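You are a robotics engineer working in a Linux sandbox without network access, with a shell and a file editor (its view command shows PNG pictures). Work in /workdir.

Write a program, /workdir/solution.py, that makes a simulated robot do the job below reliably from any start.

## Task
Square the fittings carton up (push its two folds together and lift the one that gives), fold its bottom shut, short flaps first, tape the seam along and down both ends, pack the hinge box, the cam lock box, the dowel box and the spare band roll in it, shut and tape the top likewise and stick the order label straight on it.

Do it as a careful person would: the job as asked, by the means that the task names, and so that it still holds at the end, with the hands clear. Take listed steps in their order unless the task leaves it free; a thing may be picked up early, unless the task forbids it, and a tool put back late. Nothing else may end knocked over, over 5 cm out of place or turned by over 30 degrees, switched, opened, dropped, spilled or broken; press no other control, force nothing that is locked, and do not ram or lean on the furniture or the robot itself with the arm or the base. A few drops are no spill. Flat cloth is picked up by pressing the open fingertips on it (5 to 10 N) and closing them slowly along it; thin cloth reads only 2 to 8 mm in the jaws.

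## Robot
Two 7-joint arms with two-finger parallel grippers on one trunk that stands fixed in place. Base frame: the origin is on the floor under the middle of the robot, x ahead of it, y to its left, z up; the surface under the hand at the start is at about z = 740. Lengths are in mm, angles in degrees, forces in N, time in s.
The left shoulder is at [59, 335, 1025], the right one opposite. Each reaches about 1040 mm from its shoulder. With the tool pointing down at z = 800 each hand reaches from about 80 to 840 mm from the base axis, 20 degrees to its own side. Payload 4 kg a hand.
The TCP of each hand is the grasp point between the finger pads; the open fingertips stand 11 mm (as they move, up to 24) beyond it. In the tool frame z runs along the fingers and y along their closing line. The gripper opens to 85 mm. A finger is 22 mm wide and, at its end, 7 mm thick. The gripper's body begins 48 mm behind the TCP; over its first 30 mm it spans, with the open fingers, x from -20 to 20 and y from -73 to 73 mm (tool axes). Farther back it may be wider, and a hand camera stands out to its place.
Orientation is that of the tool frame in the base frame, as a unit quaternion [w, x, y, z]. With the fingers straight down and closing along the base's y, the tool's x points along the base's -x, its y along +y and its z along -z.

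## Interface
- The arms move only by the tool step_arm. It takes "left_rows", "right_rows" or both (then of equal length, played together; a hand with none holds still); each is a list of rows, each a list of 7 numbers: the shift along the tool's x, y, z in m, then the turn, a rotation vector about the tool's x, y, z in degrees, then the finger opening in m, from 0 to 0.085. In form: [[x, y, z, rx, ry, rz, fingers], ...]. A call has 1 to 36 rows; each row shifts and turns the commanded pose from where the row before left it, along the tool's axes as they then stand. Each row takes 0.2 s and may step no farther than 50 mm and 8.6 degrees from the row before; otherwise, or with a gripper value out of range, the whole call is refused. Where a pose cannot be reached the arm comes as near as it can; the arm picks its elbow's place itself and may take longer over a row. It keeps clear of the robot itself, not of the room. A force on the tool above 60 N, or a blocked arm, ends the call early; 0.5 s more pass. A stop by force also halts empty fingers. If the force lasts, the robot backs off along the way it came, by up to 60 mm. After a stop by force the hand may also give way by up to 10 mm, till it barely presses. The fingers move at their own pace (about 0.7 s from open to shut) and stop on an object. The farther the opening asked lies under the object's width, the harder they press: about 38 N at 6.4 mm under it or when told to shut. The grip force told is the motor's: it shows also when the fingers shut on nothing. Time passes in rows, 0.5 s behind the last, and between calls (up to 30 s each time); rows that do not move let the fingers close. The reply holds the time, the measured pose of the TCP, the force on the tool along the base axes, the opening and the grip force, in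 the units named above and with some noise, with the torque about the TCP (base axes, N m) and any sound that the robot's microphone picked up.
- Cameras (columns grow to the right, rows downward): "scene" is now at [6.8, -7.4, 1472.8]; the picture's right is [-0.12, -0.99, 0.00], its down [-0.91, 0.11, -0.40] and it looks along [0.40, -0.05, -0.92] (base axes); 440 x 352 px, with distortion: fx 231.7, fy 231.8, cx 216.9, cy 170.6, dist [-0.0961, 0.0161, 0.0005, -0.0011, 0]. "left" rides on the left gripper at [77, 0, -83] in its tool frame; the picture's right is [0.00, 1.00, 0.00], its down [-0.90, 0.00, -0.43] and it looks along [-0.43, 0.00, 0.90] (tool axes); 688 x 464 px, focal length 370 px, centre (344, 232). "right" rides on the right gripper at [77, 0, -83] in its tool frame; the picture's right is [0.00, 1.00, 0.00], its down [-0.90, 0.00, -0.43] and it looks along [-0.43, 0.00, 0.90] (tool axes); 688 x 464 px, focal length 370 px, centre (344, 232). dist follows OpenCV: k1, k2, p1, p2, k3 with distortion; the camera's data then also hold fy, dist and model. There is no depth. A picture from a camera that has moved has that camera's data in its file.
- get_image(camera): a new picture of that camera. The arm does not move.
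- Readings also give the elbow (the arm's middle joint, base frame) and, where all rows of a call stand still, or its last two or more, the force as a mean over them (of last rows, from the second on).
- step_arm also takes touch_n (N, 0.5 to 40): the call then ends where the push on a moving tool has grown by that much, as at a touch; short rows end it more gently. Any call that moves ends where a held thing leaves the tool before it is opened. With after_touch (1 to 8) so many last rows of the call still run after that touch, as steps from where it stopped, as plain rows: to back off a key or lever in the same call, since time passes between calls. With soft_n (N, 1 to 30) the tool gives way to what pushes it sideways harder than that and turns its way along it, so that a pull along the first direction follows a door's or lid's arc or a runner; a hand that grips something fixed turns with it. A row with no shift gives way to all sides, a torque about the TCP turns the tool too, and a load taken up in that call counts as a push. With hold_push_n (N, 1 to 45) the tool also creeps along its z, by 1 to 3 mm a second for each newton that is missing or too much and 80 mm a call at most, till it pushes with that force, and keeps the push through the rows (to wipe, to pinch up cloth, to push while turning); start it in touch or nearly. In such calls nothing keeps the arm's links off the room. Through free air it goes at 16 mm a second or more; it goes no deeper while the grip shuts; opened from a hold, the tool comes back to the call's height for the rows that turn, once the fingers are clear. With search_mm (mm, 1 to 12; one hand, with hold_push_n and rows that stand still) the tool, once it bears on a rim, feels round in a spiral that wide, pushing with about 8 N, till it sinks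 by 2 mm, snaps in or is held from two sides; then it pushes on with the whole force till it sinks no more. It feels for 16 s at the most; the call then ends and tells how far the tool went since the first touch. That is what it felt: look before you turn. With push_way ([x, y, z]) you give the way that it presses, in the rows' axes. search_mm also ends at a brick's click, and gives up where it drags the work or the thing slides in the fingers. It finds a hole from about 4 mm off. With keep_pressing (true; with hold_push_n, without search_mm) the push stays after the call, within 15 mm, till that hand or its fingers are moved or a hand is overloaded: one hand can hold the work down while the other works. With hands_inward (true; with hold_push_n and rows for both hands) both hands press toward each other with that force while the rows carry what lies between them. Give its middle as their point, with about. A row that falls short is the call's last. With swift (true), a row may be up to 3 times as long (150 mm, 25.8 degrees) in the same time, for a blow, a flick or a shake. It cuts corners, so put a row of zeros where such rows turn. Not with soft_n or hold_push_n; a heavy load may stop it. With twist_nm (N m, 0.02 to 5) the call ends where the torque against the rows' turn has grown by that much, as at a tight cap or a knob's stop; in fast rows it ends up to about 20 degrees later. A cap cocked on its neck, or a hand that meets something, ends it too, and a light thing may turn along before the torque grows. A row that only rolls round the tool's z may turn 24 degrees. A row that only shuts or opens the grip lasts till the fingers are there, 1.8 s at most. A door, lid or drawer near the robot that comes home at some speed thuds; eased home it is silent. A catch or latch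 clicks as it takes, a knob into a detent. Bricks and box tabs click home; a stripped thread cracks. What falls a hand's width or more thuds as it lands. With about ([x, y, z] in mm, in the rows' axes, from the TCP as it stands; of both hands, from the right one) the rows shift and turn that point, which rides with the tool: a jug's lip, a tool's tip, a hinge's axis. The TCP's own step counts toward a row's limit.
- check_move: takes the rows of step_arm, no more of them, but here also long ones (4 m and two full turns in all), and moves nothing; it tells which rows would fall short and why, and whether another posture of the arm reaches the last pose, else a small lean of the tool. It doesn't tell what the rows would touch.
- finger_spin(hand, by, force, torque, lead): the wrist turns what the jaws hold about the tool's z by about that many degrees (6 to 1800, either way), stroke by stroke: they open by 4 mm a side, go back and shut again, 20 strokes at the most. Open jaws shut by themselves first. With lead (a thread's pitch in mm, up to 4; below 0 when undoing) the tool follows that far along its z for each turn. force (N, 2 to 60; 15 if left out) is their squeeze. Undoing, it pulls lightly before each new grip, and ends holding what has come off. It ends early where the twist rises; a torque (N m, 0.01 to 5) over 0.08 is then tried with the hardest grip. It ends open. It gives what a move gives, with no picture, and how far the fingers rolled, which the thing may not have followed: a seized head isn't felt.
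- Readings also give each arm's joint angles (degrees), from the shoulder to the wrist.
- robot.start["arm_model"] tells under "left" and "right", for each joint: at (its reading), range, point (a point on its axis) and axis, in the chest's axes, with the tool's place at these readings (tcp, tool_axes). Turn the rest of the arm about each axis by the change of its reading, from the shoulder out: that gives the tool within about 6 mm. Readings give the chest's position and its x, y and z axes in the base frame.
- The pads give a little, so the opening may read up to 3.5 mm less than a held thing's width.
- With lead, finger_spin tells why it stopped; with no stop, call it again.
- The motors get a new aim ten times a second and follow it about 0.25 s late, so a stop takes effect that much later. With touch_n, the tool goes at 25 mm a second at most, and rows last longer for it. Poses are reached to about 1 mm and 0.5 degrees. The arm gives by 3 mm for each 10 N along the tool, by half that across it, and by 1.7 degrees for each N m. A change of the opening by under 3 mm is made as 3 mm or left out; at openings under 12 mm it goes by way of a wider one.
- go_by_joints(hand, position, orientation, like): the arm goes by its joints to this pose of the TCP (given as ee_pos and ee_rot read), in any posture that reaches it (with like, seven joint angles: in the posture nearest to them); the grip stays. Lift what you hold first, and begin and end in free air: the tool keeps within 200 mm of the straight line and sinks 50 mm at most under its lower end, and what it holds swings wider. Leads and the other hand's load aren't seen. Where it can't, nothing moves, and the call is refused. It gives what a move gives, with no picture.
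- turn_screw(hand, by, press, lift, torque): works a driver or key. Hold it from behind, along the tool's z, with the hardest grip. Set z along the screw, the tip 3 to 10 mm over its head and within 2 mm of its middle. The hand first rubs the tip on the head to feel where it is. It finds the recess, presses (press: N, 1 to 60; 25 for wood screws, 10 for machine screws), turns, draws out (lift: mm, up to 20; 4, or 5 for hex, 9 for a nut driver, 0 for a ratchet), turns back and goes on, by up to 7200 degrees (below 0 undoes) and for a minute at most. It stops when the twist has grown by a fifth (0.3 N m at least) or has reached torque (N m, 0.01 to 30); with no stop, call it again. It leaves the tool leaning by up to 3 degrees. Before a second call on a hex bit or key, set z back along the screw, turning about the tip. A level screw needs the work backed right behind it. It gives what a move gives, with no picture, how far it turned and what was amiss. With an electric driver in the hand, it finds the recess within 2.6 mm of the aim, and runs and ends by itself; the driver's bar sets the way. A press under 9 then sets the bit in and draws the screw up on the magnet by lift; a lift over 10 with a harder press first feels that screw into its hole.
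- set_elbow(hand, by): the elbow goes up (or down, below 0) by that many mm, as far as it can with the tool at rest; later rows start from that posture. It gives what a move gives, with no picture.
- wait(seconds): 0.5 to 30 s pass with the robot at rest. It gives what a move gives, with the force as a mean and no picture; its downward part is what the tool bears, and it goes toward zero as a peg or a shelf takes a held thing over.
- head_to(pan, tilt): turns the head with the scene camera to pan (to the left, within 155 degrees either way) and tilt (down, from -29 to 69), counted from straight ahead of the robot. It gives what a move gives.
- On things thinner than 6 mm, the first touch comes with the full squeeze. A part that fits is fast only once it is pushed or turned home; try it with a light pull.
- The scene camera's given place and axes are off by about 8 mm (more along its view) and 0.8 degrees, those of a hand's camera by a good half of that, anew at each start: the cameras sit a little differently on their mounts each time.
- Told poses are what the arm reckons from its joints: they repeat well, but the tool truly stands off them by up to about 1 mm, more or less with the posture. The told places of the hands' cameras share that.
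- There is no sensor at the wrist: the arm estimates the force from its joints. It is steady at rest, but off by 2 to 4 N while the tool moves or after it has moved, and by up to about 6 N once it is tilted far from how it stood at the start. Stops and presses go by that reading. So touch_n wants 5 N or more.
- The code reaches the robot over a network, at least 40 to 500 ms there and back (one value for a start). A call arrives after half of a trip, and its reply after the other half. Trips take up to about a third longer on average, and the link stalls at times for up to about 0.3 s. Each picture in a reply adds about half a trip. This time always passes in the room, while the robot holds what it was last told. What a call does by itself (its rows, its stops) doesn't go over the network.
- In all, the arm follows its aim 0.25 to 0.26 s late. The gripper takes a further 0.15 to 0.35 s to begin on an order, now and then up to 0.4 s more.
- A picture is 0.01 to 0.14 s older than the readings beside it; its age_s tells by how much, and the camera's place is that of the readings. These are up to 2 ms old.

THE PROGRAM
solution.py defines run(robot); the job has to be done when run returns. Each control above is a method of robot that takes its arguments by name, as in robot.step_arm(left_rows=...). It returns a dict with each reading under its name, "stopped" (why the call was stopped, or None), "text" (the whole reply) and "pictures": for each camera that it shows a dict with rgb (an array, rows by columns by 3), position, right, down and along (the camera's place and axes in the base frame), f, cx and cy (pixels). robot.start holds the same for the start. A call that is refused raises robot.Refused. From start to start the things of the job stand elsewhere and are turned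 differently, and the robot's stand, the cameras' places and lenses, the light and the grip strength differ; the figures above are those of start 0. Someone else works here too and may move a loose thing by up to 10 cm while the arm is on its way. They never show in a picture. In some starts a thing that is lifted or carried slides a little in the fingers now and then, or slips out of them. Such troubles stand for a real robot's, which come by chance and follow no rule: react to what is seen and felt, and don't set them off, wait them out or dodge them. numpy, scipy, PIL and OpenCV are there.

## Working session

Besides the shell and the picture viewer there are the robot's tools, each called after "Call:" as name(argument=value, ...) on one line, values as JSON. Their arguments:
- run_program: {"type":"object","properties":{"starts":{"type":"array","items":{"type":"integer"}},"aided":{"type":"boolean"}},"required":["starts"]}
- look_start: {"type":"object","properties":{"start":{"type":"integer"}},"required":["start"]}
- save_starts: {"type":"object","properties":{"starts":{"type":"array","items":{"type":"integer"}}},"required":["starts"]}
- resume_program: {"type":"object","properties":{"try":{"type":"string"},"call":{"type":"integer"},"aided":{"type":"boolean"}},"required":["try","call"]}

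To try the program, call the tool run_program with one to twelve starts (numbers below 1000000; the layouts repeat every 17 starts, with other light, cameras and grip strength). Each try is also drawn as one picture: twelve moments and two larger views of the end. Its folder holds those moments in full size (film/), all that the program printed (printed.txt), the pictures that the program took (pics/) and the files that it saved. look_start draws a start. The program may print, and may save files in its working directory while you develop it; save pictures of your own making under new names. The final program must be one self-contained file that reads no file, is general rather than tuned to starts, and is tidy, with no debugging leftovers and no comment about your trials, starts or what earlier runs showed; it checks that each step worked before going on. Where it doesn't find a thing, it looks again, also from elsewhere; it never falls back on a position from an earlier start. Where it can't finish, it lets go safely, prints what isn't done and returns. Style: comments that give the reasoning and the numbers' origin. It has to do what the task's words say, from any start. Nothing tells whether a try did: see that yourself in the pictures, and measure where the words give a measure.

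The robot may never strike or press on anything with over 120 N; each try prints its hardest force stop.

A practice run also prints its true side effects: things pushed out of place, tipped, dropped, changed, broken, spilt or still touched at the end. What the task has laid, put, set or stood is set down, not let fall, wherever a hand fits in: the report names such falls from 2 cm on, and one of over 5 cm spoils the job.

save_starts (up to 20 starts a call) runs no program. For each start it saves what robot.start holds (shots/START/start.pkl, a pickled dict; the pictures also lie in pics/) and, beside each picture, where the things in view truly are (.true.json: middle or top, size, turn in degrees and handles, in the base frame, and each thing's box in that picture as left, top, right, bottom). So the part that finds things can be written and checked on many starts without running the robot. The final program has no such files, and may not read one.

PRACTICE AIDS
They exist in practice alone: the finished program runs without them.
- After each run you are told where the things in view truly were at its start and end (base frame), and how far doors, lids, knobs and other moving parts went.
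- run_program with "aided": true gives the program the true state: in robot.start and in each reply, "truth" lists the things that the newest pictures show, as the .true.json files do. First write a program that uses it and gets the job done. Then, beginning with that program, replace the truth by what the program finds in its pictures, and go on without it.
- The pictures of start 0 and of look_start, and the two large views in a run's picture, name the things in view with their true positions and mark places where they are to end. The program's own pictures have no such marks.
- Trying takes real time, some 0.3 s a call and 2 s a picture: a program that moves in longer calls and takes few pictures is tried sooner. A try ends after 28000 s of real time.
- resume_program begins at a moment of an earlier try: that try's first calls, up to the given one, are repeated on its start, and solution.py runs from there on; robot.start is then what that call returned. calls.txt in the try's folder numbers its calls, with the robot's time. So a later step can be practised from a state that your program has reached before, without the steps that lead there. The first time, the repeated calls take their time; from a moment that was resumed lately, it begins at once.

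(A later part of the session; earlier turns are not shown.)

```bash
cd /workdir; sed -n 684,835p src/skills.py; sed -n 36,75p fake.py | cut -c1-220
```

```text
# ---------------------------------------------------------------- the goods

# Where each goes: along the carton, and in the first or second row.
SLOTS = dict(zip(GOODS, ((-47, 0), (55, 0), (-50, 1), (50, 1))))


def good_size(eyes, name):
    return np.ptp(eyes.model[name].solids(*eyes.model[name].values)[0], axis=0)


def grip_height(size):
    """At its top: the fingertips then reach 19 mm down its sides, past the widest part of the roll, and not to the table."""
    return np.clip(size[2], 23, 36)


def pick_poses(body, eyes, name, obstacles):
    """The grip on a good that keeps off the obstacles and that the left arm reaches best, tilted no more than it must.

    Returns its gap to the obstacles, the grip, and a pose over it."""
    good, size = eyes.place[name], good_size(eyes, name)
    arm, point = body.arm[LEFT], good.but(z=eyes.solids(name)[0][:, 2].min() + grip_height(size)).middle
    away = unit((point - arm.shoulder) * vec(1, 1, 0))
    options = []
    for way in (good.u, -good.u) if size[0] > size[1] + 1 else [heading(a) for a in range(-120, 121, 30)]:
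        tilted = [frame(leaning(away, tilt), way) for tilt in range(0, 31, 3)]
        R = next((R for R in tilted if arm.room((point + 55 * Z, R)) > 3), tilted[-1])
        above = arm.within_reach((point + 200 * Z, R, 85))
        strain = body.route(LEFT, above)[0] + 100 * abs(R[2, 1])       # the fingers should close level
        for spare in (26, 14):
            opening = min(85, size[1] + spare)
            gap = min(hand_gap((point + up * Z, R, opening), obstacles) for up in (0, 30, 60, 100))
            options.append((strain - 5 * min(gap, 8) - spare / 2, gap, (point, R, opening), above))
    return min(options, key=lambda option: option[0])[1:]


def take_good(body, eyes, name):
    def hover(_):
        _, grip, above = pick_poses(body, eyes, name, eyes.others(name))
        return {LEFT: [above, grip]}

    def close(_):
        return {LEFT: shifted(pick_poses(body, eyes, name, eyes.others(name))[1], 55 * Z)}

    approach(body, eyes, name, hover, LEFT, close=close)
    grip = shifted(body.aim[LEFT], -55 * Z)
    body.feel(left=grip)
    expect(body.lag(LEFT)[2] < 5, f'the fingers came down on the {name}')
    # 4 mm under its width is firm and does not dent a box; the roll is up to 3 mm out of round.
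    length, width, _ = good_size(eyes, name)
    body.grip(LEFT, width - (7 if length == width else 4))
    body.wait(.5)
    if body.now['left_grip_force'] < 5:
        body.grip(LEFT, grip[2])
        raise Trouble(f'the {name} is not in the fingers')
    body.hold(LEFT, name)
    body.move(left=[shifted(grip[:2], 55 * Z), body.arm[LEFT].within_reach(shifted(grip[:2], carrying_height(eyes) * Z))], mm=25)


def carrying_height(eyes):
    """Just over the other goods, or over the open flaps."""
    return 85 if eyes.model[CARTON] is FLAT else 220


def footprint(size):
    """Points under a good, and under the fingers that take it."""
    grid = np.mgrid[-1:1:9j, -1:1:5j, :1].reshape(3, -1).T
    return grid * size / 2, np.vstack([grid[::2] * (12, 9, 0) + side * (size[1] / 2 + 13) * Y for side in (-1, 1)])


def set_aside(body, eyes, zone):
    """Sets the good that the left hand holds down outside the zone, where it and its neighbours can be taken again.

    Spots are filled from the front, since there may be only a strip for all four."""
    name, arm = body.carrying[LEFT], body.arm[LEFT]
    eyes.model[name] = eyes.stances[name][0] if len(eyes.model[name].values) else eyes.model[name]
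    under, fingers = footprint(good_size(eyes, name))
    things = eyes.others(name)[::2]
    grips = [eyes.place[other].put(footprint(good_size(eyes, other))[1]) for other in GOODS if other in eyes.place and other != name]
    to_things, to_grips = (KDTree(points[:, :2]) for points in (things, np.vstack([things, *grips])))

    def merit(spot):
        own = spot.put(under)
        gap = min(to_grips.query(own[:, :2])[0].min() - 5, to_things.query(spot.put(fingers)[:, :2])[0].min())
        edge, reach = eyes.room(own).min(), arm.room((spot.at(z=100), frame(-Z, X)))
        return (30 * min(gap, 9) + min(gap, 20) + 3 * min(clearance(zone, own), 15) + 3 * min(edge, 0) + min(edge, 45) / 2
                + min(reach + 90, 0) * 3 + min(reach, 10) / 3 - spot.middle[0] / 15 - abs(spot.yaw) / 20)

    spots = [Place(*spot, TABLE, yaw) for spot in eyes.spots(12, 25) for yaw in (0, 90)
             if spot[1] > eyes.place[CARTON].middle[1] + 150]
    spots.sort(key=merit)
    for _ in range(3):
        spot = spots[-1]
        eyes.note(name, spot)
        _, (point, R, opening), above = pick_poses(body, eyes, name, things)
        body.fly(left=[arm.within_reach((point + carrying_height(eyes) * Z, R)), (point, R)])
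        body.move(left=arm.within_reach((point + 80 * Z, R)))
        if not body.move(left=(point + 12 * Z, R), mm=5, touch=12) and body.lag(LEFT)[2] < 6:
            break
        body.move(left=arm.within_reach((point + 85 * Z, R)))
        spots = [other for other in spots if norm(other.middle - spot.middle) > 70]
    body.move(left=(point, R), mm=5, rest=2)
    del body.carrying[LEFT]
    body.grip(LEFT, opening)
    body.move(left=[(point + 55 * Z, R), above[:2]])


def pack_pose(box, u, w, lean, height):
    """The hand fits between the flaps only with its fingers closing across the carton and its camera toward
    the middle. It is then 136 wide in 150, so it has to lean by a degree for each mm that it goes aside."""
    return box.at(u, w, FLOOR + height - box.middle[2]), frame(leaning(box.w, lean), -np.sign(u) * box.u)


def watch_pose(body, box):
    """The right hand's camera looks into the carton from the right."""
    return body.arm[RIGHT].within_reach(eye_pose(box.middle + (-60, -270, 300), box.middle, -Y))


def put_good(body, eyes):
    """Sets the good down in its slot. The hand can't get near a long wall,
    so the first row is then pushed up to it with shut fingers."""
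    name = body.carrying[LEFT]
    size, (u, row) = good_size(eyes, name), SLOTS[name]
    w, lean = (-19, -15) if row else (13, 10)
    low = grip_height(size) * cos(lean) + size[1] / 2 * abs(sin(lean))

    def hover(box):
        box = box.facing(-90)
        return {LEFT: [body.arm[LEFT].within_reach(pack_pose(box, u, 0, 0, 240)), pack_pose(box, u, 13, 10, 35),
                       pack_pose(box, u, -24, -17, 35)]}

    def pose(w, lean, height):
        return pack_pose(box, u, w, lean, height)

    box = approach(body, eyes, CARTON, hover, RIGHT, SCENE).facing(-90)
    body.move(left=pose(0, 0, 225))
    try:
        body.feel(left=pose(0, 0, max(98, low + 60)))
        # A good that has slipped in may lie in the slot: this one then goes on top of it.
        blocked = body.move(left=pose(w, lean, low + 38), mm=5, deg=3, touch=12)
        for height in (26, 14, 4, 0):
            if not blocked:
                body.move(left=pose(w, lean, low + height), mm=5, rest=2)
                blocked = height > 4 and body.lag(LEFT)[2] > 8
        del body.carrying[LEFT], eyes.place[name]
        body.grip(LEFT, size[1] + 6)
        body.move(left=pose(w, lean, 72 + 30 * blocked), mm=8)
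        if not row and not blocked:
            body.move(left=[(*pose(0, 0, 72), 0), pose(-25, -17, 68)], mm=8, deg=5)
            if not body.move(left=pose(-25, -17, 35), mm=5, touch=12):
                body.move(left=[pose(HALF_WIDTH - 3 - size[1] - 13, 8, 35), pose(0, 0, 40)], mm=5, deg=4)
    def note(s,k,v,chain):
        c=[x for x in chain if x[0] not in('call','move','shift','grip','fly','feel','step_arm','approach','views_from')][0]
        k=s.first.setdefault((s.job.stage(),c[0],k[:7]),'%d.%s:%d %s'%(s.job.stage(),c[0][:9],c[1],k))
        if abs(v)>abs(s.bad.get(k,0)): s.bad[k]=int(v)
    def rep(s):
        o={'stopped':None,'text':'heard: rip rip rip rip snap'}; s.n+=1
        for h in HANDS:
            p,R=s.c[h]; x,y,z,w=Rotation.from_matrix(R).as_quat()
            o.update({h+'_ee_pos':p,h+'_ee_rot':[w,x,y,z],h+'_joint angles':s.q[h],h+'_opening':s.g[h],h+'_grip_force':20*(h in s.job.body.carrying) if hasattr(s,'job') else 0})
        return o
    def wait(s,seconds): s.t+=seconds; return s.rep()
    def head_to(s,**k): return s.rep()
    def go_by_joints(s,hand,position,orientation,like): s.q[hand]=vec(*like); s.t+=2; s.nj+=1; return s.rep()
    def step_arm(s,touch_n=None,**kw):
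        chain=s.where(); names=[c[0] for c in chain]; e=s.job.eyes; held=s.job.body.carrying
        flying='fly' in names or 'feel' in names and 'put_good' not in names and 'drag' not in names and 'fold_long_flaps' not in names
        n=len(next(iter(kw.values()))); s.t+=.2*n+.8
        ob={k:e.points(k) for k in e.place if k not in held.values() and (k!=CARTON or flying)}
        ob['leaf']=np.vstack([np.linspace(a,b,25) for a,b in zip(*[np.linspace(vec(x,y,TABLE),vec(x+95,y,TABLE+265),15) for x,y in e.leaflet])])
        if set(names)&{'take_gun','lay_gun','pick_gun_up','drag_gun'}: ob.pop(GUN,None)
        for k in range(n):
            for h in HANDS:
                if h+'_rows' not in kw: continue
                r=np.array(kw[h+'_rows'][k]); p,R=s.c[h]
                assert norm(r[:3])<=.05 and norm(r[3:6])<=8.6
                s.c[h]=(p+R@r[:3]*1000,R@matrix(np.radians(r[3:6]))); s.g[h]=r[6]*1000
            if k%2 and k<n-1: continue
            S={}
            for h in HANDS:
                if h+'_rows' in kw:
                    s.q[h],er=s.A[h].follow(s.q[h],s.c[h])
                    if er>8: s.note(h[0]+' miss q'+''.join(str(i+1) for i in np.where(abs(s.q[h]-s.A[h].middle)>s.A[h].limit-s.A[h].middle-1)[0]),er,chain)
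                p,R,P,_=s.A[h].forward(s.q[h]); S[h]=c,r=spheres(p,R,s.g[h],P,held.get(h))
                if h+'_rows' not in kw: continue
                if (c[:,2]-r).min()<TABLE-3 and held.get(h)!=GUN: s.note(h[0]+' table',(c[:,2]-r).min()-TABLE,chain)
                if (c[:,1]-r).min()<e.right-145+10: s.note(h[0]+' wall',(c[:,1]-r).min()-e.right+145,chain)
                for n_,pts in ob.items():
                    if n_ in GOODS and ('take_good' in names) and norm(e.place[n_].middle[:2]-p[:2])<20 or n_==LABEL and 'take_label' in names and h==LEFT: continue
                    D=(cdist(c,pts)-r[:,None]).min(1); d=D.min()
                    if d<(6 if n_==CARTON else 2): s.note(h[0]+' '+n_[:5]+'#%d'%D.argmin(),d-.99 if d<0 else d+1,chain)
```

```bash
cd /workdir; sed -i "s/h+'_grip_force':20\*(h in s.job.body.carrying) if/h+'_grip_force':20*(h in s.job.body.carrying or any(c[0]=='take_good' for c in s.where())) if/" fake.py; (timeout 550 python3 fake.py 2>&1 | tail -25 | cut -c1-170)
```

```text
0 a(490,40) s(502,140|-15) spa(355,412,0) dow(367,316,0) cam(451,424,0) hin(571,412,0) t1218 j27 n418 cpu27 :: 10.park:8 l miss q57 33; 10.settle:414 l miss q57 39
1 a(618,180) s(594,180|-15) dow(471,636,0) cam(471,540,0) D(0,89,-57) t1138 j23 n387 cpu23 :: 
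2 a(634,140) s(622,160|-15) spa(511,572,0) hin(547,416,0) t1121 j22 n380 cpu22 :: 
3 a(603,40) s(567,160|-20) hin(636,476,0) D(75,15,15) t1128 j30 n382 cpu21 :: 
4 a(630,140) s(630,140|-15) dow(567,632,0) t1082 j19 n362 cpu20 :: 
5 a(603,80) s(567,160|-15) cam(432,484,0) dow(540,484,0) t1152 j26 n392 cpu22 :: 
6 a(639,120) s(591,160|-20) dow(504,576,0) cam(588,504,0) D(-15,45,-5) t1131 j19 n382 cpu20 :: 
7 a(637,120) s(601,120|-25) dow(514,552,0) t1117 j25 n375 cpu20 :: 7.take_good:729 l leaf#3 -4
8 a(630,120) s(594,180|-15) dow(471,484,0) hin(495,388,0) cam(579,484,0) spa(639,388,0) D(75,135,-8) t1196 j24 n411 cpu24 :: 
9 a(634,140) s(622,160|-15)  t1061 j21 n353 cpu18 :: 
10 a(589,80) s(589,160|-20) cam(478,360,0) t1131 j26 n383 cpu20 :: 
11 a(637,120) s(601,120|-25) dow(514,408,0) t1093 j24 n364 cpu20 :: 
12 a(578,40) s(530,160|-15) cam(419,372,0) hin(635,468,0) t1175 j33 n405 cpu24 :: 
13 a(634,120) s(598,120|-25) hin(547,524,0) t1106 j25 n371 cpu22 :: 
14 a(629,100) s(617,160|-15) cam(458,368,0) dow(446,548,0) D(45,90,-6) t1155 j26 n392 cpu22 :: 
15 a(618,120) s(618,140|-20) spa(507,428,0) cam(603,440,0) hin(723,428,0) dow(783,332,90) D(75,135,-3) t1189 j19 n410 cpu25 :: 10.park:8 l miss q57 13; 10.settle:414 l mi
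16 a(617,80) s(569,180|-15) hin(554,544,0) cam(530,400,0) t1157 j30 n396 cpu21 :: 
```

Call:
run_program(starts=[35,36,41,42,43,44,45,46,47,48,49,50], aided=true)

```text
start 35: the program ran to its end; ended at 454 s after 219 calls; force stops 0; side effects: none; picture: runs/059_start35/film.png
truly, at the start (base frame, mm): fittings carton middle [520.0, 139.0, 742.0], turned -33.0 degrees; hinge box middle [747.0, 512.0, 757.0], turned 147.0 degrees; fittings carton inside top [497.0, 104.0, 818.0], turned -33.0 degrees; cam lock box middle [571.0, 311.0, 755.0], turned 144.0 degrees; dowel box middle [563.0, 412.0, 756.0], turned -104.0 degrees; spare band roll middle [613.0, 569.0, 751.0], turned 129.0 degrees; order label middle [489.0, -318.0, 815.0], turned -114.0 degrees; fittings carton left bottom flap middle [446.0, 89.0, 748.0], turned to 0.0 degrees (shut 90.0, open 0.0); fittings carton front bottom flap middle [473.0, 66.0, 742.0], turned to 0.0 degrees (shut 90.0, open 0.0); red tape gun middle [557.0, -135.0, 769.0], turned 7.0 degrees; fittings carton left wall middle [490.0, 158.0, 748.0], turned to 2.0 degrees (shut 90.0, open 0.0); fittings carton back bottom flap middle [599.0, -15.0, 751.0], turned to 0.0 degrees (shut 90.0, open 0.0); fittings carton back wall middle [646.0, 58.0, 751.0], turned to 178.0 degrees (shut 90.0, open 0.0); fittings carton left top flap middle [535.0, 227.0, 748.0], turned to 0.0 degrees (shut 90.0, open 0.0); fittings carton front top flap middle [567.0, 211.0, 742.0], turned to 0.0 degrees (shut 90.0, open 0.0); order label dispenser middle [535.0, -339.0, 777.0], turned -114.0 degrees
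truly, at the end (base frame, mm): fittings carton middle [520.0, 139.0, 742.0], turned -33.0 degrees; hinge box middle [747.0, 512.0, 757.0], turned 147.0 degrees; fittings carton inside top [497.0, 104.0, 818.0], turned -33.0 degrees; cam lock box middle [571.0, 311.0, 755.0], turned 144.0 degrees; dowel box middle [563.0, 412.0, 756.0], turned -104.0 degrees; spare band roll middle [613.0, 569.0, 751.0], turned 129.0 degrees; order label middle [489.0, -318.0, 815.0], turned -114.0 degrees; order label dispenser middle [535.0, -339.0, 777.0], turned -114.0 degrees; red tape gun middle [557.0, -135.0, 769.0], turned 7.0 degrees; fittings carton left top flap middle [535.0, 227.0, 748.0], turned to 0.0 degrees (shut 90.0, open 0.0); fittings carton front top flap middle [567.0, 211.0, 742.0], turned to 0.0 degrees (shut 90.0, open 0.0); fittings carton back bottom flap middle [599.0, -15.0, 751.0], turned to 0.0 degrees (shut 90.0, open 0.0); fittings carton left wall middle [490.0, 158.0, 748.0], turned to 2.0 degrees (shut 90.0, open 0.0)
truly, parts that move: fittings carton left bottom flap turns from 90 (shut) to 0 (open) degrees: 0 at the start, 0 to 0 on the way, 0 at the end; fittings carton front bottom flap turns from 90 (shut) to 0 (open) degrees: 0 at the start, 0 to 0 on the way, 0 at the end; fittings carton left wall turns from 90 (shut) to 0 (open) degrees: 2 at the start, 2 to 2 on the way, 2 at the end; fittings carton back bottom flap turns from 90 (shut) to 0 (open) degrees: 0 at the start, 0 to 0 on the way, 0 at the end; fittings carton back wall turns from 90 (shut) to 0 (open) degrees: 178 at the start, 178 to 178 on the way, 178 at the end; fittings carton left top flap turns from 90 (shut) to 0 (open) degrees: 0 at the start, 0 to 0 on the way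, 0 at the end; fittings carton front top flap turns from 90 (shut) to 0 (open) degrees: 0 at the start, 0 to 0 on the way, 0 at the end; fittings carton back top flap turns from 90 (shut) to 0 (open) degrees: 0 at the start, 0 to 0 on the way, 0 at the end
Trying to square the carton up: not in sight: hinge box.
Trying to square the carton up: not in sight: hinge box.
Trying to square the carton up: not in sight: hinge box.
Trying to square the carton up: not in sight: hinge box.
Trying to square the carton up: not in sight: hinge box.
Trying to square the carton up: not in sight: hinge box.
Not done: square the carton up; stand it bottom up; fold the short bottom flaps; fold the long bottom flaps; tape the bottom; turn it over; stand it upright; pack it and fold the short top flaps; fold the long top flaps; tape the top; stick the label on.

start 36: the program ran to its end; ended at 1350 s after 524 calls; force stops 0; side effects: none; picture: runs/059_start36/film.png
truly, at the start (base frame, mm): fittings carton middle [661.0, 174.0, 742.0], turned -95.0 degrees; hinge box middle [649.0, 375.0, 757.0], turned -96.0 degrees; fittings carton inside top [619.0, 178.0, 818.0], turned -95.0 degrees; cam lock box middle [792.0, 459.0, 755.0], turned 112.0 degrees; dowel box middle [611.0, 512.0, 756.0], turned -57.0 degrees; spare band roll middle [550.0, 367.0, 751.0], turned 25.0 degrees; order label middle [583.0, -328.0, 815.0], turned -91.0 degrees; fittings carton back bottom flap middle [563.0, 32.0, 751.0], turned to 0.0 degrees (shut 90.0, open 0.0); fittings carton back wall middle [649.0, 25.0, 751.0], turned to 178.0 degrees (shut 90.0, open 0.0); fittings carton front bottom flap middle [575.0, 181.0, 742.0], turned to 0.0 degrees (shut 90.0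, open 0.0); fittings carton left bottom flap middle [582.0, 216.0, 748.0], turned to 0.0 degrees (shut 90.0, open 0.0)
truly, at the end (base frame, mm): fittings carton middle [639.0, 234.0, 790.0], turned -15.0 degrees; order label middle [631.0, 202.0, 840.0], turned -105.0 degrees; fittings carton left top flap middle [548.0, 180.0, 834.0], turned to 90.0 degrees (shut 90.0, open 0.0); order label dispenser middle [634.0, -329.0, 777.0], turned -91.0 degrees; fittings carton front top flap middle [629.0, 198.0, 838.0], turned to 90.3 degrees (shut 90.0, open 0.0); fittings carton left wall middle [511.0, 189.0, 790.0], turned to 89.9 degrees (shut 90.0, open 0.0); fittings carton back top flap middle [609.0, 123.0, 838.0], turned to 90.2 degrees (shut 90.0, open 0.0); red tape gun middle [652.0, -158.0, 769.0], turned -7.0 degrees; fittings carton back wall middle [599.0, 86.0, 790.0], turned to 90.1 degrees (shut 90.0, open 0.0)
truly, parts that move: fittings carton back bottom flap turns from 90 (shut) to 0 (open) degrees: 0 at the start, 0 to 90.3 on the way, 90 at the end; fittings carton back wall turns from 90 (shut) to 0 (open) degrees: 178 at the start, 45 to 178 on the way, 90.1 at the end; fittings carton front bottom flap turns from 90 (shut) to 0 (open) degrees: 0 at the start, 0 to 90.6 on the way, 90 at the end; fittings carton left bottom flap turns from 90 (shut) to 0 (open) degrees: 0 at the start, 0 to 125.5 on the way, 89.7 at the end; fittings carton left wall turns from 90 (shut) to 0 (open) degrees: 2 at the start, 2 to 135 on the way, 89.9 at the end; fittings carton left top flap turns from 90 (shut) to 0 (open) degrees: 0 at the start, 0 to 127 on the way, 90 at the end; fittings carton back top flap turns from 90 (shut) to 0 (open) degrees: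 0 at the start, -0.7 to 90.6 on the way, 90.2 at the end; fittings carton front top flap turns from 90 (shut) to 0 (open) degrees: 0 at the start, -1.4 to 90.3 on the way, 90.3 at the end
The carton is packed, taped and labelled.

start 41: the program ran to its end; ended at 1486 s after 610 calls; force stops 0; side effects: none; picture: runs/059_start41/film.png
truly, at the start (base frame, mm): fittings carton middle [572.0, 152.0, 742.0], turned -93.0 degrees; hinge box middle [675.0, 403.0, 757.0], turned -143.0 degrees; fittings carton inside top [530.0, 154.0, 818.0], turned -93.0 degrees; cam lock box middle [534.0, 429.0, 755.0], turned 67.0 degrees; dowel box middle [538.0, 318.0, 756.0], turned 161.0 degrees; spare band roll middle [861.0, 281.0, 751.0], turned 56.0 degrees; order label middle [546.0, -393.0, 815.0], turned -82.0 degrees; fittings carton back bottom flap middle [478.0, 7.0, 751.0], turned to 0.0 degrees (shut 90.0, open 0.0); fittings carton left bottom flap middle [492.0, 192.0, 748.0], turned to 0.0 degrees (shut 90.0, open 0.0); fittings carton back wall middle [564.0, 2.0, 751.0], turned to 178.0 degrees (shut 90.0, open 0.0); fittings carton front bottom flap middle [486.0, 157.0, 742.0], turned to 0.0 degrees (shut 90.0, open 0.0); fittings carton left wall middle [574.0, 187.0, 748.0], turned to 2.0 degrees (shut 90.0, open 0.0); fittings carton left top flap middle [656.0, 183.0, 748.0], turned to 0.0 degrees (shut 90.0, open 0.0); fittings carton back top flap middle [650.0, -2.0, 751.0], turned to 0.0 degrees (shut 90.0, open 0.0); fittings carton front top flap middle [658.0, 147.0, 742.0], turned to 0.0 degrees (shut 90.0, open 0.0)
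truly, at the end (base frame, mm): fittings carton middle [627.0, 254.0, 790.0], turned -15.0 degrees; order label middle [621.0, 223.0, 840.0], turned -106.0 degrees; fittings carton left top flap middle [536.0, 199.0, 834.0], turned to 90.0 degrees (shut 90.0, open 0.0); fittings carton front top flap middle [617.0, 217.0, 838.0], turned to 90.3 degrees (shut 90.0, open 0.0); order label dispenser middle [596.0, -386.0, 777.0], turned -82.0 degrees; fittings carton left wall middle [499.0, 209.0, 790.0], turned to 90.1 degrees (shut 90.0, open 0.0); fittings carton back top flap middle [597.0, 143.0, 838.0], turned to 90.2 degrees (shut 90.0, open 0.0); red tape gun middle [624.0, -246.0, 769.0], turned 1.0 degrees; fittings carton back wall middle [587.0, 106.0, 790.0], turned to 89.9 degrees (shut 90.0, open 0.0)
truly, parts that move: fittings carton back bottom flap turns from 90 (shut) to 0 (open) degrees: 0 at the start, 0 to 90.3 on the way, 90 at the end; fittings carton left bottom flap turns from 90 (shut) to 0 (open) degrees: 0 at the start, 0 to 126.8 on the way, 89.7 at the end; fittings carton back wall turns from 90 (shut) to 0 (open) degrees: 178 at the start, 45 to 178 on the way, 89.9 at the end; fittings carton front bottom flap turns from 90 (shut) to 0 (open) degrees: 0 at the start, 0 to 90.6 on the way, 90 at the end; fittings carton left wall turns from 90 (shut) to 0 (open) degrees: 2 at the start, 2 to 135 on the way, 90.1 at the end; fittings carton left top flap turns from 90 (shut) to 0 (open) degrees: 0 at the start, 0 to 129.6 on the way, 90 at the end; fittings carton back top flap turns from 90 (shut) to 0 (open) degrees: 0 at the start, -0.6 to 90.6 on the way, 90.2 at the end; fittings carton front top flap turns from 90 (shut) to 0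 (open) degrees: 0 at the start, -1.2 to 90.3 on the way, 90.3 at the end
Trying to pack it and fold the short top flaps: the cam lock box slipped out of the fingers.
Trying to tape the top: the tape gun slipped out of the fingers.
The carton is packed, taped and labelled.

start 42: the program ran to its end; ended at 1324 s after 559 calls; force stops 0; side effects: none; picture: runs/059_start42/film.png
truly, at the start (base frame, mm): fittings carton middle [502.0, 29.0, 742.0], turned -82.0 degrees; hinge box middle [740.0, 222.0, 757.0], turned 64.0 degrees; fittings carton inside top [460.0, 23.0, 818.0], turned -82.0 degrees; cam lock box middle [708.0, 51.0, 755.0], turned 13.0 degrees; dowel box middle [589.0, 316.0, 756.0], turned -89.0 degrees; spare band roll middle [452.0, 199.0, 751.0], turned 42.0 degrees; order label middle [568.0, -467.0, 815.0], turned -111.0 degrees; fittings carton back wall middle [522.0, -120.0, 751.0], turned to 178.0 degrees (shut 90.0, open 0.0); red tape gun middle [590.0, -280.0, 769.0], turned 2.0 degrees; fittings carton back bottom flap middle [437.0, -132.0, 751.0], turned to 0.0 degrees (shut 90.0, open 0.0); fittings carton back top flap middle [608.0, -108.0, 751.0], turned to 0.0 degrees (shut 90.0, open 0.0); fittings carton front bottom flap middle [417.0, 17.0, 742.0], turned to 0.0 degrees (shut 90.0, open 0.0); fittings carton left wall middle [497.0, 63.0, 748.0], turned to 2.0 degrees (shut 90.0, open 0.0); fittings carton front top flap middle [588.0, 40.0, 742.0], turned to 0.0 degrees (shut 90.0, open 0.0); fittings carton left bottom flap middle [416.0, 52.0, 748.0], turned to 0.0 degrees (shut 90.0, open 0.0); fittings carton left top flap middle [579.0, 74.0, 748.0], turned to 0.0 degrees (shut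 90.0, open 0.0)
truly, at the end (base frame, mm): fittings carton middle [623.0, 254.0, 790.0], turned -15.0 degrees; order label middle [618.0, 221.0, 840.0], turned -105.0 degrees; fittings carton left top flap middle [534.0, 199.0, 834.0], turned to 90.0 degrees (shut 90.0, open 0.0); fittings carton front top flap middle [614.0, 217.0, 838.0], turned to 90.3 degrees (shut 90.0, open 0.0); fittings carton left wall middle [497.0, 208.0, 790.0], turned to 89.2 degrees (shut 90.0, open 0.0); fittings carton back top flap middle [596.0, 142.0, 838.0], turned to 90.2 degrees (shut 90.0, open 0.0); order label dispenser middle [615.0, -486.0, 777.0], turned -111.0 degrees; red tape gun middle [589.0, -279.0, 769.0], turned 1.0 degrees; fittings carton back wall middle [586.0, 105.0, 790.0], turned to 90.8 degrees (shut 90.0, open 0.0)
truly, parts that move: fittings carton back wall turns from 90 (shut) to 0 (open) degrees: 178 at the start, 45 to 178 on the way, 90.8 at the end; fittings carton back bottom flap turns from 90 (shut) to 0 (open) degrees: 0 at the start, 0 to 90.3 on the way, 90 at the end; fittings carton back top flap turns from 90 (shut) to 0 (open) degrees: 0 at the start, -0.8 to 90.6 on the way, 90.2 at the end; fittings carton front bottom flap turns from 90 (shut) to 0 (open) degrees: 0 at the start, 0 to 90.6 on the way, 90 at the end; fittings carton left wall turns from 90 (shut) to 0 (open) degrees: 2 at the start, 2 to 135 on the way, 89.2 at the end; fittings carton front top flap turns from 90 (shut) to 0 (open) degrees: 0 at the start, -0.9 to 90.3 on the way, 90.3 at the end; fittings carton left bottom flap turns from 90 (shut) to 0 (open) degrees: 0 at the start, 0 to 124.1 on the way, 89.7 at the end; fittings carton left top flap turns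 from 90 (shut) to 0 (open) degrees: 0 at the start, 0 to 127.6 on the way, 90 at the end
The carton is packed, taped and labelled.

start 43: the program ran to its end; ended at 1403 s after 532 calls; force stops 0; side effects: none; picture: runs/059_start43/film.png
truly, at the start (base frame, mm): fittings carton middle [685.0, 230.0, 742.0], turned -94.0 degrees; hinge box middle [732.0, 509.0, 757.0], turned 8.0 degrees; fittings carton inside top [643.0, 233.0, 818.0], turned -94.0 degrees; cam lock box middle [624.0, 459.0, 755.0], turned -88.0 degrees; dowel box middle [540.0, 439.0, 756.0], turned -41.0 degrees; spare band roll middle [541.0, 608.0, 751.0], turned -155.0 degrees; order label middle [733.0, -338.0, 815.0], turned -76.0 degrees; fittings carton back bottom flap middle [589.0, 86.0, 751.0], turned to 0.0 degrees (shut 90.0, open 0.0); fittings carton right bottom flap middle [591.0, 51.0, 744.0], turned to -0.0 degrees (shut 90.0, open 0.0); fittings carton left bottom flap middle [605.0, 271.0, 748.0], turned to 0.0 degrees (shut 90.0, open 0.0); fittings carton back wall middle [675.0, 81.0, 751.0], turned to 178.0 degrees (shut 90.0, open 0.0); fittings carton front bottom flap middle [599.0, 236.0, 742.0], turned to 0.0 degrees (shut 90.0, open 0.0); fittings carton left wall middle [687.0, 265.0, 748.0], turned to 2.0 degrees (shut 90.0, open 0.0); red tape gun middle [663.0, -151.0, 769.0], turned -9.0 degrees; fittings carton left top flap middle [769.0, 260.0, 748.0], turned to 0.0 degrees (shut 90.0, open 0.0)
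truly, at the end (base frame, mm): fittings carton middle [640.0, 234.0, 790.0], turned -15.0 degrees; order label middle [634.0, 201.0, 840.0], turned -106.0 degrees; fittings carton left top flap middle [550.0, 179.0, 834.0], turned to 90.0 degrees (shut 90.0, open 0.0); fittings carton front top flap middle [630.0, 197.0, 838.0], turned to 90.3 degrees (shut 90.0, open 0.0); fittings carton left wall middle [513.0, 188.0, 790.0], turned to 89.5 degrees (shut 90.0, open 0.0); fittings carton back top flap middle [612.0, 122.0, 838.0], turned to 90.2 degrees (shut 90.0, open 0.0); red tape gun middle [666.0, -151.0, 769.0], turned -9.0 degrees; fittings carton right top flap middle [692.0, 140.0, 834.0], turned to 90.0 degrees (shut 90.0, open 0.0); order label dispenser middle [782.0, -326.0, 777.0], turned -76.0 degrees; fittings carton back wall middle [602.0, 85.0, 790.0], turned to 90.5 degrees (shut 90.0, open 0.0)
truly, parts that move: fittings carton back bottom flap turns from 90 (shut) to 0 (open) degrees: 0 at the start, 0 to 90.3 on the way, 90 at the end; fittings carton right bottom flap turns from 90 (shut) to 0 (open) degrees: -0 at the start, -0 to 121.1 on the way, 89.7 at the end; fittings carton left bottom flap turns from 90 (shut) to 0 (open) degrees: 0 at the start, 0 to 134.4 on the way, 89.7 at the end; fittings carton back wall turns from 90 (shut) to 0 (open) degrees: 178 at the start, 45 to 178 on the way, 90.5 at the end; fittings carton front bottom flap turns from 90 (shut) to 0 (open) degrees: 0 at the start, 0 to 90.6 on the way, 90 at the end; fittings carton left wall turns from 90 (shut) to 0 (open) degrees: 2 at the start, 2 to 135 on the way, 89.5 at the end; fittings carton left top flap turns from 90 (shut) to 0 (open) degrees: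 0 at the start, 0 to 127.8 on the way, 90 at the end; fittings carton back top flap turns from 90 (shut) to 0 (open) degrees: 0 at the start, -0.9 to 90.7 on the way, 90.2 at the end
Trying to stick the label on: the order label is not in the fingers.
The carton is packed, taped and labelled.

start 44: the program ran to its end; ended at 1319 s after 517 calls; force stops 0; side effects: none; picture: runs/059_start44/film.png
truly, at the start (base frame, mm): fittings carton middle [565.0, 115.0, 742.0], turned -90.0 degrees; hinge box middle [520.0, 476.0, 757.0], turned -166.0 degrees; fittings carton inside top [523.0, 115.0, 818.0], turned -90.0 degrees; cam lock box middle [757.0, 216.0, 755.0], turned 80.0 degrees; dowel box middle [703.0, 437.0, 756.0], turned 179.0 degrees; spare band roll middle [425.0, 279.0, 751.0], turned -145.0 degrees; order label middle [602.0, -400.0, 815.0], turned -90.0 degrees; fittings carton back bottom flap middle [479.0, -35.0, 751.0], turned to 0.0 degrees (shut 90.0, open 0.0); fittings carton front bottom flap middle [479.0, 115.0, 742.0], turned to 0.0 degrees (shut 90.0, open 0.0); fittings carton back wall middle [565.0, -35.0, 751.0], turned to 178.0 degrees (shut 90.0, open 0.0); fittings carton left bottom flap middle [483.0, 150.0, 748.0], turned to 0.0 degrees (shut 90.0, open 0.0); fittings carton left wall middle [565.0, 150.0, 748.0], turned to 2.0 degrees (shut 90.0, open 0.0); fittings carton back top flap middle [651.0, -35.0, 751.0], turned to 0.0 degrees (shut 90.0, open 0.0); red tape gun middle [588.0, -245.0, 769.0], turned 0.0 degrees; fittings carton front top flap middle [651.0, 115.0, 742.0], turned to 0.0 degrees (shut 90.0, open 0.0); fittings carton left top flap middle [647.0, 150.0, 748.0],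 turned to 0.0 degrees (shut 90.0, open 0.0)
truly, at the end (base frame, mm): fittings carton middle [608.0, 254.0, 790.0], turned -15.0 degrees; order label middle [601.0, 222.0, 840.0], turned -106.0 degrees; fittings carton left top flap middle [518.0, 199.0, 834.0], turned to 90.0 degrees (shut 90.0, open 0.0); fittings carton front top flap middle [598.0, 217.0, 838.0], turned to 90.3 degrees (shut 90.0, open 0.0); fittings carton left wall middle [481.0, 208.0, 790.0], turned to 89.1 degrees (shut 90.0, open 0.0); fittings carton back top flap middle [581.0, 142.0, 838.0], turned to 90.2 degrees (shut 90.0, open 0.0); order label dispenser middle [652.0, -400.0, 777.0], turned -90.0 degrees; red tape gun middle [590.0, -246.0, 769.0], turned 0.0 degrees; fittings carton back wall middle [571.0, 105.0, 790.0], turned to 90.9 degrees (shut 90.0, open 0.0)
truly, parts that move: fittings carton back bottom flap turns from 90 (shut) to 0 (open) degrees: 0 at the start, 0 to 90.3 on the way, 90 at the end; fittings carton front bottom flap turns from 90 (shut) to 0 (open) degrees: 0 at the start, 0 to 90.6 on the way, 90 at the end; fittings carton back wall turns from 90 (shut) to 0 (open) degrees: 178 at the start, 45 to 178 on the way, 90.9 at the end; fittings carton left bottom flap turns from 90 (shut) to 0 (open) degrees: 0 at the start, 0 to 129.3 on the way, 89.7 at the end; fittings carton left wall turns from 90 (shut) to 0 (open) degrees: 2 at the start, 2 to 135 on the way, 89.1 at the end; fittings carton back top flap turns from 90 (shut) to 0 (open) degrees: 0 at the start, -0.6 to 90.6 on the way, 90.2 at the end; fittings carton front top flap turns from 90 (shut) to 0 (open) degrees: 0 at the start, -1.2 to 90.3 on the way, 90.3 at the end; fittings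 carton left top flap turns from 90 (shut) to 0 (open) degrees: 0 at the start, 0 to 126.3 on the way, 90 at the end
The carton is packed, taped and labelled.

start 45: the program ran to its end; ended at 1200 s after 500 calls; force stops 0; side effects: none; picture: runs/059_start45/film.png
truly, at the start (base frame, mm): fittings carton middle [631.0, 148.0, 742.0], turned -89.0 degrees; hinge box middle [779.0, 408.0, 757.0], turned 142.0 degrees; fittings carton inside top [589.0, 148.0, 818.0], turned -89.0 degrees; cam lock box middle [645.0, 463.0, 755.0], turned -108.0 degrees; dowel box middle [577.0, 328.0, 756.0], turned 143.0 degrees; spare band roll middle [497.0, 513.0, 751.0], turned 25.0 degrees; order label middle [698.0, -332.0, 815.0], turned -94.0 degrees; fittings carton back bottom flap middle [547.0, -3.0, 751.0], turned to 0.0 degrees (shut 90.0, open 0.0); fittings carton back wall middle [633.0, -2.0, 751.0], turned to 178.0 degrees (shut 90.0, open 0.0); fittings carton front bottom flap middle [544.0, 147.0, 742.0], turned to 0.0 degrees (shut 90.0, open 0.0); red tape gun middle [647.0, -178.0, 769.0], turned -4.0 degrees; fittings carton left bottom flap middle [548.0, 182.0, 748.0], turned to 0.0 degrees (shut 90.0, open 0.0); fittings carton back top flap middle [720.0, 0.0, 751.0], turned to 0.0 degrees (shut 90.0, open 0.0); fittings carton left wall middle [630.0, 183.0, 748.0], turned to 2.0 degrees (shut 90.0, open 0.0); fittings carton front top flap middle [717.0, 150.0, 742.0], turned to 0.0 degrees (shut 90.0, open 0.0); fittings carton left top flap middle [712.0, 185.0, 748.0], turned to 0.0 degrees (shut 90.0, open 0.0)
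truly, at the end (base frame, mm): fittings carton middle [635.0, 211.0, 790.0], turned -20.0 degrees; order label middle [624.0, 180.0, 840.0], turned -111.0 degrees; fittings carton left top flap middle [539.0, 164.0, 834.0], turned to 90.0 degrees (shut 90.0, open 0.0); fittings carton front top flap middle [622.0, 175.0, 838.0], turned to 90.3 degrees (shut 90.0, open 0.0); fittings carton left wall middle [503.0, 177.0, 790.0], turned to 90.2 degrees (shut 90.0, open 0.0); fittings carton back top flap middle [595.0, 103.0, 838.0], turned to 90.2 degrees (shut 90.0, open 0.0); red tape gun middle [647.0, -178.0, 769.0], turned -4.0 degrees; order label dispenser middle [748.0, -335.0, 777.0], turned -94.0 degrees; fittings carton back wall middle [582.0, 67.0, 790.0], turned to 89.8 degrees (shut 90.0, open 0.0)
truly, parts that move: fittings carton back bottom flap turns from 90 (shut) to 0 (open) degrees: 0 at the start, 0 to 90.3 on the way, 90 at the end; fittings carton back wall turns from 90 (shut) to 0 (open) degrees: 178 at the start, 45 to 178 on the way, 89.8 at the end; fittings carton front bottom flap turns from 90 (shut) to 0 (open) degrees: 0 at the start, 0 to 90.6 on the way, 90 at the end; fittings carton left bottom flap turns from 90 (shut) to 0 (open) degrees: 0 at the start, 0 to 131.6 on the way, 89.7 at the end; fittings carton back top flap turns from 90 (shut) to 0 (open) degrees: 0 at the start, -0.7 to 90.6 on the way, 90.2 at the end; fittings carton left wall turns from 90 (shut) to 0 (open) degrees: 2 at the start, 2 to 135 on the way, 90.2 at the end; fittings carton front top flap turns from 90 (shut) to 0 (open) degrees: 0 at the start, -0.8 to 90.3 on the way, 90.3 at the end; fittings carton left top flap turns from 90 (shut)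 to 0 (open) degrees: 0 at the start, 0 to 126.7 on the way, 90 at the end
The carton is packed, taped and labelled.

start 46: the program ran to its end; ended at 1294 s after 523 calls; force stops 0; side effects: none; picture: runs/059_start46/film.png
truly, at the start (base frame, mm): fittings carton middle [515.0, 65.0, 742.0], turned -90.0 degrees; hinge box middle [687.0, 256.0, 757.0], turned 19.0 degrees; fittings carton inside top [473.0, 65.0, 818.0], turned -90.0 degrees; cam lock box middle [399.0, 284.0, 755.0], turned -126.0 degrees; dowel box middle [501.0, 453.0, 756.0], turned -93.0 degrees; spare band roll middle [591.0, 345.0, 751.0], turned -175.0 degrees; order label middle [552.0, -450.0, 815.0], turned -90.0 degrees; fittings carton back bottom flap middle [429.0, -85.0, 751.0], turned to 0.0 degrees (shut 90.0, open 0.0); fittings carton back wall middle [515.0, -85.0, 751.0], turned to 178.0 degrees (shut 90.0, open 0.0); fittings carton left bottom flap middle [433.0, 100.0, 748.0], turned to 0.0 degrees (shut 90.0, open 0.0); fittings carton left wall middle [515.0, 100.0, 748.0], turned to 2.0 degrees (shut 90.0, open 0.0); fittings carton back top flap middle [601.0, -85.0, 751.0], turned to 0.0 degrees (shut 90.0, open 0.0); red tape gun middle [538.0, -295.0, 769.0], turned 0.0 degrees; fittings carton left top flap middle [597.0, 100.0, 748.0], turned to 0.0 degrees (shut 90.0, open 0.0); fittings carton front bottom flap middle [429.0, 65.0, 742.0], turned to 0.0 degrees (shut 90.0, open 0.0); fittings carton front top flap middle [601.0, 65.0, 742.0], turned to 0.0 degrees (shut 90.0, open 0.0)
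truly, at the end (base frame, mm): fittings carton middle [561.0, 212.0, 790.0], turned -14.0 degrees; order label middle [556.0, 178.0, 840.0], turned -106.0 degrees; fittings carton front top flap middle [552.0, 175.0, 838.0], turned to 90.3 degrees (shut 90.0, open 0.0); fittings carton left top flap middle [471.0, 155.0, 834.0], turned to 90.0 degrees (shut 90.0, open 0.0); order label dispenser middle [602.0, -450.0, 777.0], turned -90.0 degrees; red tape gun middle [541.0, -294.0, 769.0], turned 0.0 degrees; fittings carton back top flap middle [533.0, 99.0, 838.0], turned to 90.2 degrees (shut 90.0, open 0.0); fittings carton left wall middle [434.0, 165.0, 790.0], turned to 89.6 degrees (shut 90.0, open 0.0); fittings carton back wall middle [524.0, 62.0, 790.0], turned to 90.4 degrees (shut 90.0, open 0.0)
truly, parts that move: fittings carton back bottom flap turns from 90 (shut) to 0 (open) degrees: 0 at the start, 0 to 90.3 on the way, 90 at the end; fittings carton back wall turns from 90 (shut) to 0 (open) degrees: 178 at the start, 45 to 178 on the way, 90.4 at the end; fittings carton left bottom flap turns from 90 (shut) to 0 (open) degrees: 0 at the start, 0 to 122.8 on the way, 89.7 at the end; fittings carton left wall turns from 90 (shut) to 0 (open) degrees: 2 at the start, 2 to 135 on the way, 89.6 at the end; fittings carton back top flap turns from 90 (shut) to 0 (open) degrees: 0 at the start, -0.7 to 90.6 on the way, 90.2 at the end; fittings carton left top flap turns from 90 (shut) to 0 (open) degrees: 0 at the start, 0 to 127.1 on the way, 90 at the end; fittings carton front bottom flap turns from 90 (shut) to 0 (open) degrees: 0 at the start, 0 to 90.6 on the way, 90 at the end; fittings carton front top flap turns from 90 (shut) to 0 (open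) degrees: 0 at the start, -1.7 to 90.3 on the way, 90.3 at the end
The carton is packed, taped and labelled.

start 47: the program ran to its end; ended at 1372 s after 542 calls; force stops 0; side effects: none; picture: runs/059_start47/film.png
truly, at the start (base frame, mm): fittings carton middle [662.0, 140.0, 742.0], turned -75.0 degrees; hinge box middle [663.0, 331.0, 757.0], turned 22.0 degrees; fittings carton inside top [621.0, 129.0, 818.0], turned -75.0 degrees; cam lock box middle [483.0, 296.0, 755.0], turned 66.0 degrees; dowel box middle [502.0, 419.0, 756.0], turned -105.0 degrees; spare band roll middle [772.0, 479.0, 751.0], turned -138.0 degrees; order label middle [675.0, -428.0, 815.0], turned -95.0 degrees; fittings carton back bottom flap middle [617.0, -27.0, 751.0], turned to 0.0 degrees (shut 90.0, open 0.0); fittings carton right bottom flap middle [629.0, -60.0, 744.0], turned to -0.0 degrees (shut 90.0, open 0.0); fittings carton front bottom flap middle [578.0, 118.0, 742.0], turned to 0.0 degrees (shut 90.0, open 0.0); fittings carton left bottom flap middle [573.0, 153.0, 748.0], turned to 0.0 degrees (shut 90.0, open 0.0); fittings carton left wall middle [653.0, 174.0, 748.0], turned to 2.0 degrees (shut 90.0, open 0.0); fittings carton back wall middle [700.0, -5.0, 751.0], turned to 178.0 degrees (shut 90.0, open 0.0); red tape gun middle [608.0, -249.0, 769.0], turned -7.0 degrees; fittings carton left top flap middle [732.0, 195.0, 748.0], turned to 0.0 degrees (shut 90.0, open 0.0); fittings carton front top flap middle [745.0, 162.0, 742.0], turned to 0.0 degrees (shut 90.0, open 0.0)
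truly, at the end (base frame, mm): fittings carton middle [634.0, 189.0, 790.0], turned -25.0 degrees; order label middle [621.0, 159.0, 840.0], turned -115.0 degrees; fittings carton left top flap middle [535.0, 151.0, 834.0], turned to 90.0 degrees (shut 90.0, open 0.0); fittings carton front top flap middle [618.0, 155.0, 838.0], turned to 90.3 degrees (shut 90.0, open 0.0); fittings carton left wall middle [501.0, 167.0, 790.0], turned to 89.9 degrees (shut 90.0, open 0.0); red tape gun middle [607.0, -250.0, 769.0], turned -7.0 degrees; fittings carton back top flap middle [586.0, 85.0, 838.0], turned to 90.2 degrees (shut 90.0, open 0.0); order label dispenser middle [725.0, -433.0, 777.0], turned -95.0 degrees; fittings carton back wall middle [570.0, 50.0, 790.0], turned to 90.1 degrees (shut 90.0, open 0.0)
truly, parts that move: fittings carton back bottom flap turns from 90 (shut) to 0 (open) degrees: 0 at the start, 0 to 90.3 on the way, 90 at the end; fittings carton right bottom flap turns from 90 (shut) to 0 (open) degrees: -0 at the start, -0 to 122.6 on the way, 89.7 at the end; fittings carton front bottom flap turns from 90 (shut) to 0 (open) degrees: 0 at the start, 0 to 90.6 on the way, 90 at the end; fittings carton left bottom flap turns from 90 (shut) to 0 (open) degrees: 0 at the start, 0 to 129.2 on the way, 89.7 at the end; fittings carton left wall turns from 90 (shut) to 0 (open) degrees: 2 at the start, 2 to 135 on the way, 89.9 at the end; fittings carton back wall turns from 90 (shut) to 0 (open) degrees: 178 at the start, 45 to 178 on the way, 90.1 at the end; fittings carton left top flap turns from 90 (shut) to 0 (open) degrees: 0 at the start, 0 to 128.7 on the way, 90 at the end; fittings carton front top flap turns from 90 (shut) to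 0 (open) degrees: 0 at the start, -1 to 90.3 on the way, 90.3 at the end
Trying to pack it and fold the short top flaps: the dowel box slipped out of the fingers.
The carton is packed, taped and labelled.

start 48: the program ran to its end; ended at 1594 s after 577 calls; force stops 0; side effects: none; picture: runs/059_start48/film.png
truly, at the start (base frame, mm): fittings carton middle [570.0, 76.0, 742.0], turned -84.0 degrees; hinge box middle [712.0, 394.0, 757.0], turned -81.0 degrees; fittings carton inside top [528.0, 72.0, 818.0], turned -84.0 degrees; cam lock box middle [598.0, 311.0, 755.0], turned 38.0 degrees; dowel box middle [488.0, 249.0, 756.0], turned -120.0 degrees; spare band roll middle [505.0, 470.0, 751.0], turned -22.0 degrees; order label middle [655.0, -426.0, 815.0], turned -108.0 degrees; fittings carton back bottom flap middle [499.0, -82.0, 751.0], turned to 0.0 degrees (shut 90.0, open 0.0); fittings carton back wall middle [585.0, -73.0, 751.0], turned to 178.0 degrees (shut 90.0, open 0.0); fittings carton back top flap middle [671.0, -64.0, 751.0], turned to 0.0 degrees (shut 90.0, open 0.0); red tape gun middle [573.0, -271.0, 769.0], turned -5.0 degrees; fittings carton front bottom flap middle [484.0, 67.0, 742.0], turned to 0.0 degrees (shut 90.0, open 0.0); fittings carton left bottom flap middle [484.0, 102.0, 748.0], turned to 0.0 degrees (shut 90.0, open 0.0); fittings carton left wall middle [566.0, 111.0, 748.0], turned to 2.0 degrees (shut 90.0, open 0.0); fittings carton front top flap middle [656.0, 85.0, 742.0], turned to 0.0 degrees (shut 90.0, open 0.0); fittings carton left top flap middle [648.0, 119.0, 748.0], turned to 0.0 degrees (shut 90.0, open 0.0)
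truly, at the end (base frame, mm): fittings carton middle [638.0, 233.0, 790.0], turned -15.0 degrees; order label middle [630.0, 201.0, 840.0], turned -106.0 degrees; fittings carton left top flap middle [546.0, 178.0, 834.0], turned to 90.0 degrees (shut 90.0, open 0.0); fittings carton front top flap middle [628.0, 196.0, 838.0], turned to 90.3 degrees (shut 90.0, open 0.0); fittings carton left wall middle [510.0, 188.0, 790.0], turned to 90.4 degrees (shut 90.0, open 0.0); red tape gun middle [574.0, -271.0, 769.0], turned -5.0 degrees; fittings carton back top flap middle [607.0, 122.0, 838.0], turned to 90.2 degrees (shut 90.0, open 0.0); order label dispenser middle [702.0, -442.0, 777.0], turned -108.0 degrees; fittings carton back wall middle [597.0, 85.0, 790.0], turned to 89.6 degrees (shut 90.0, open 0.0)
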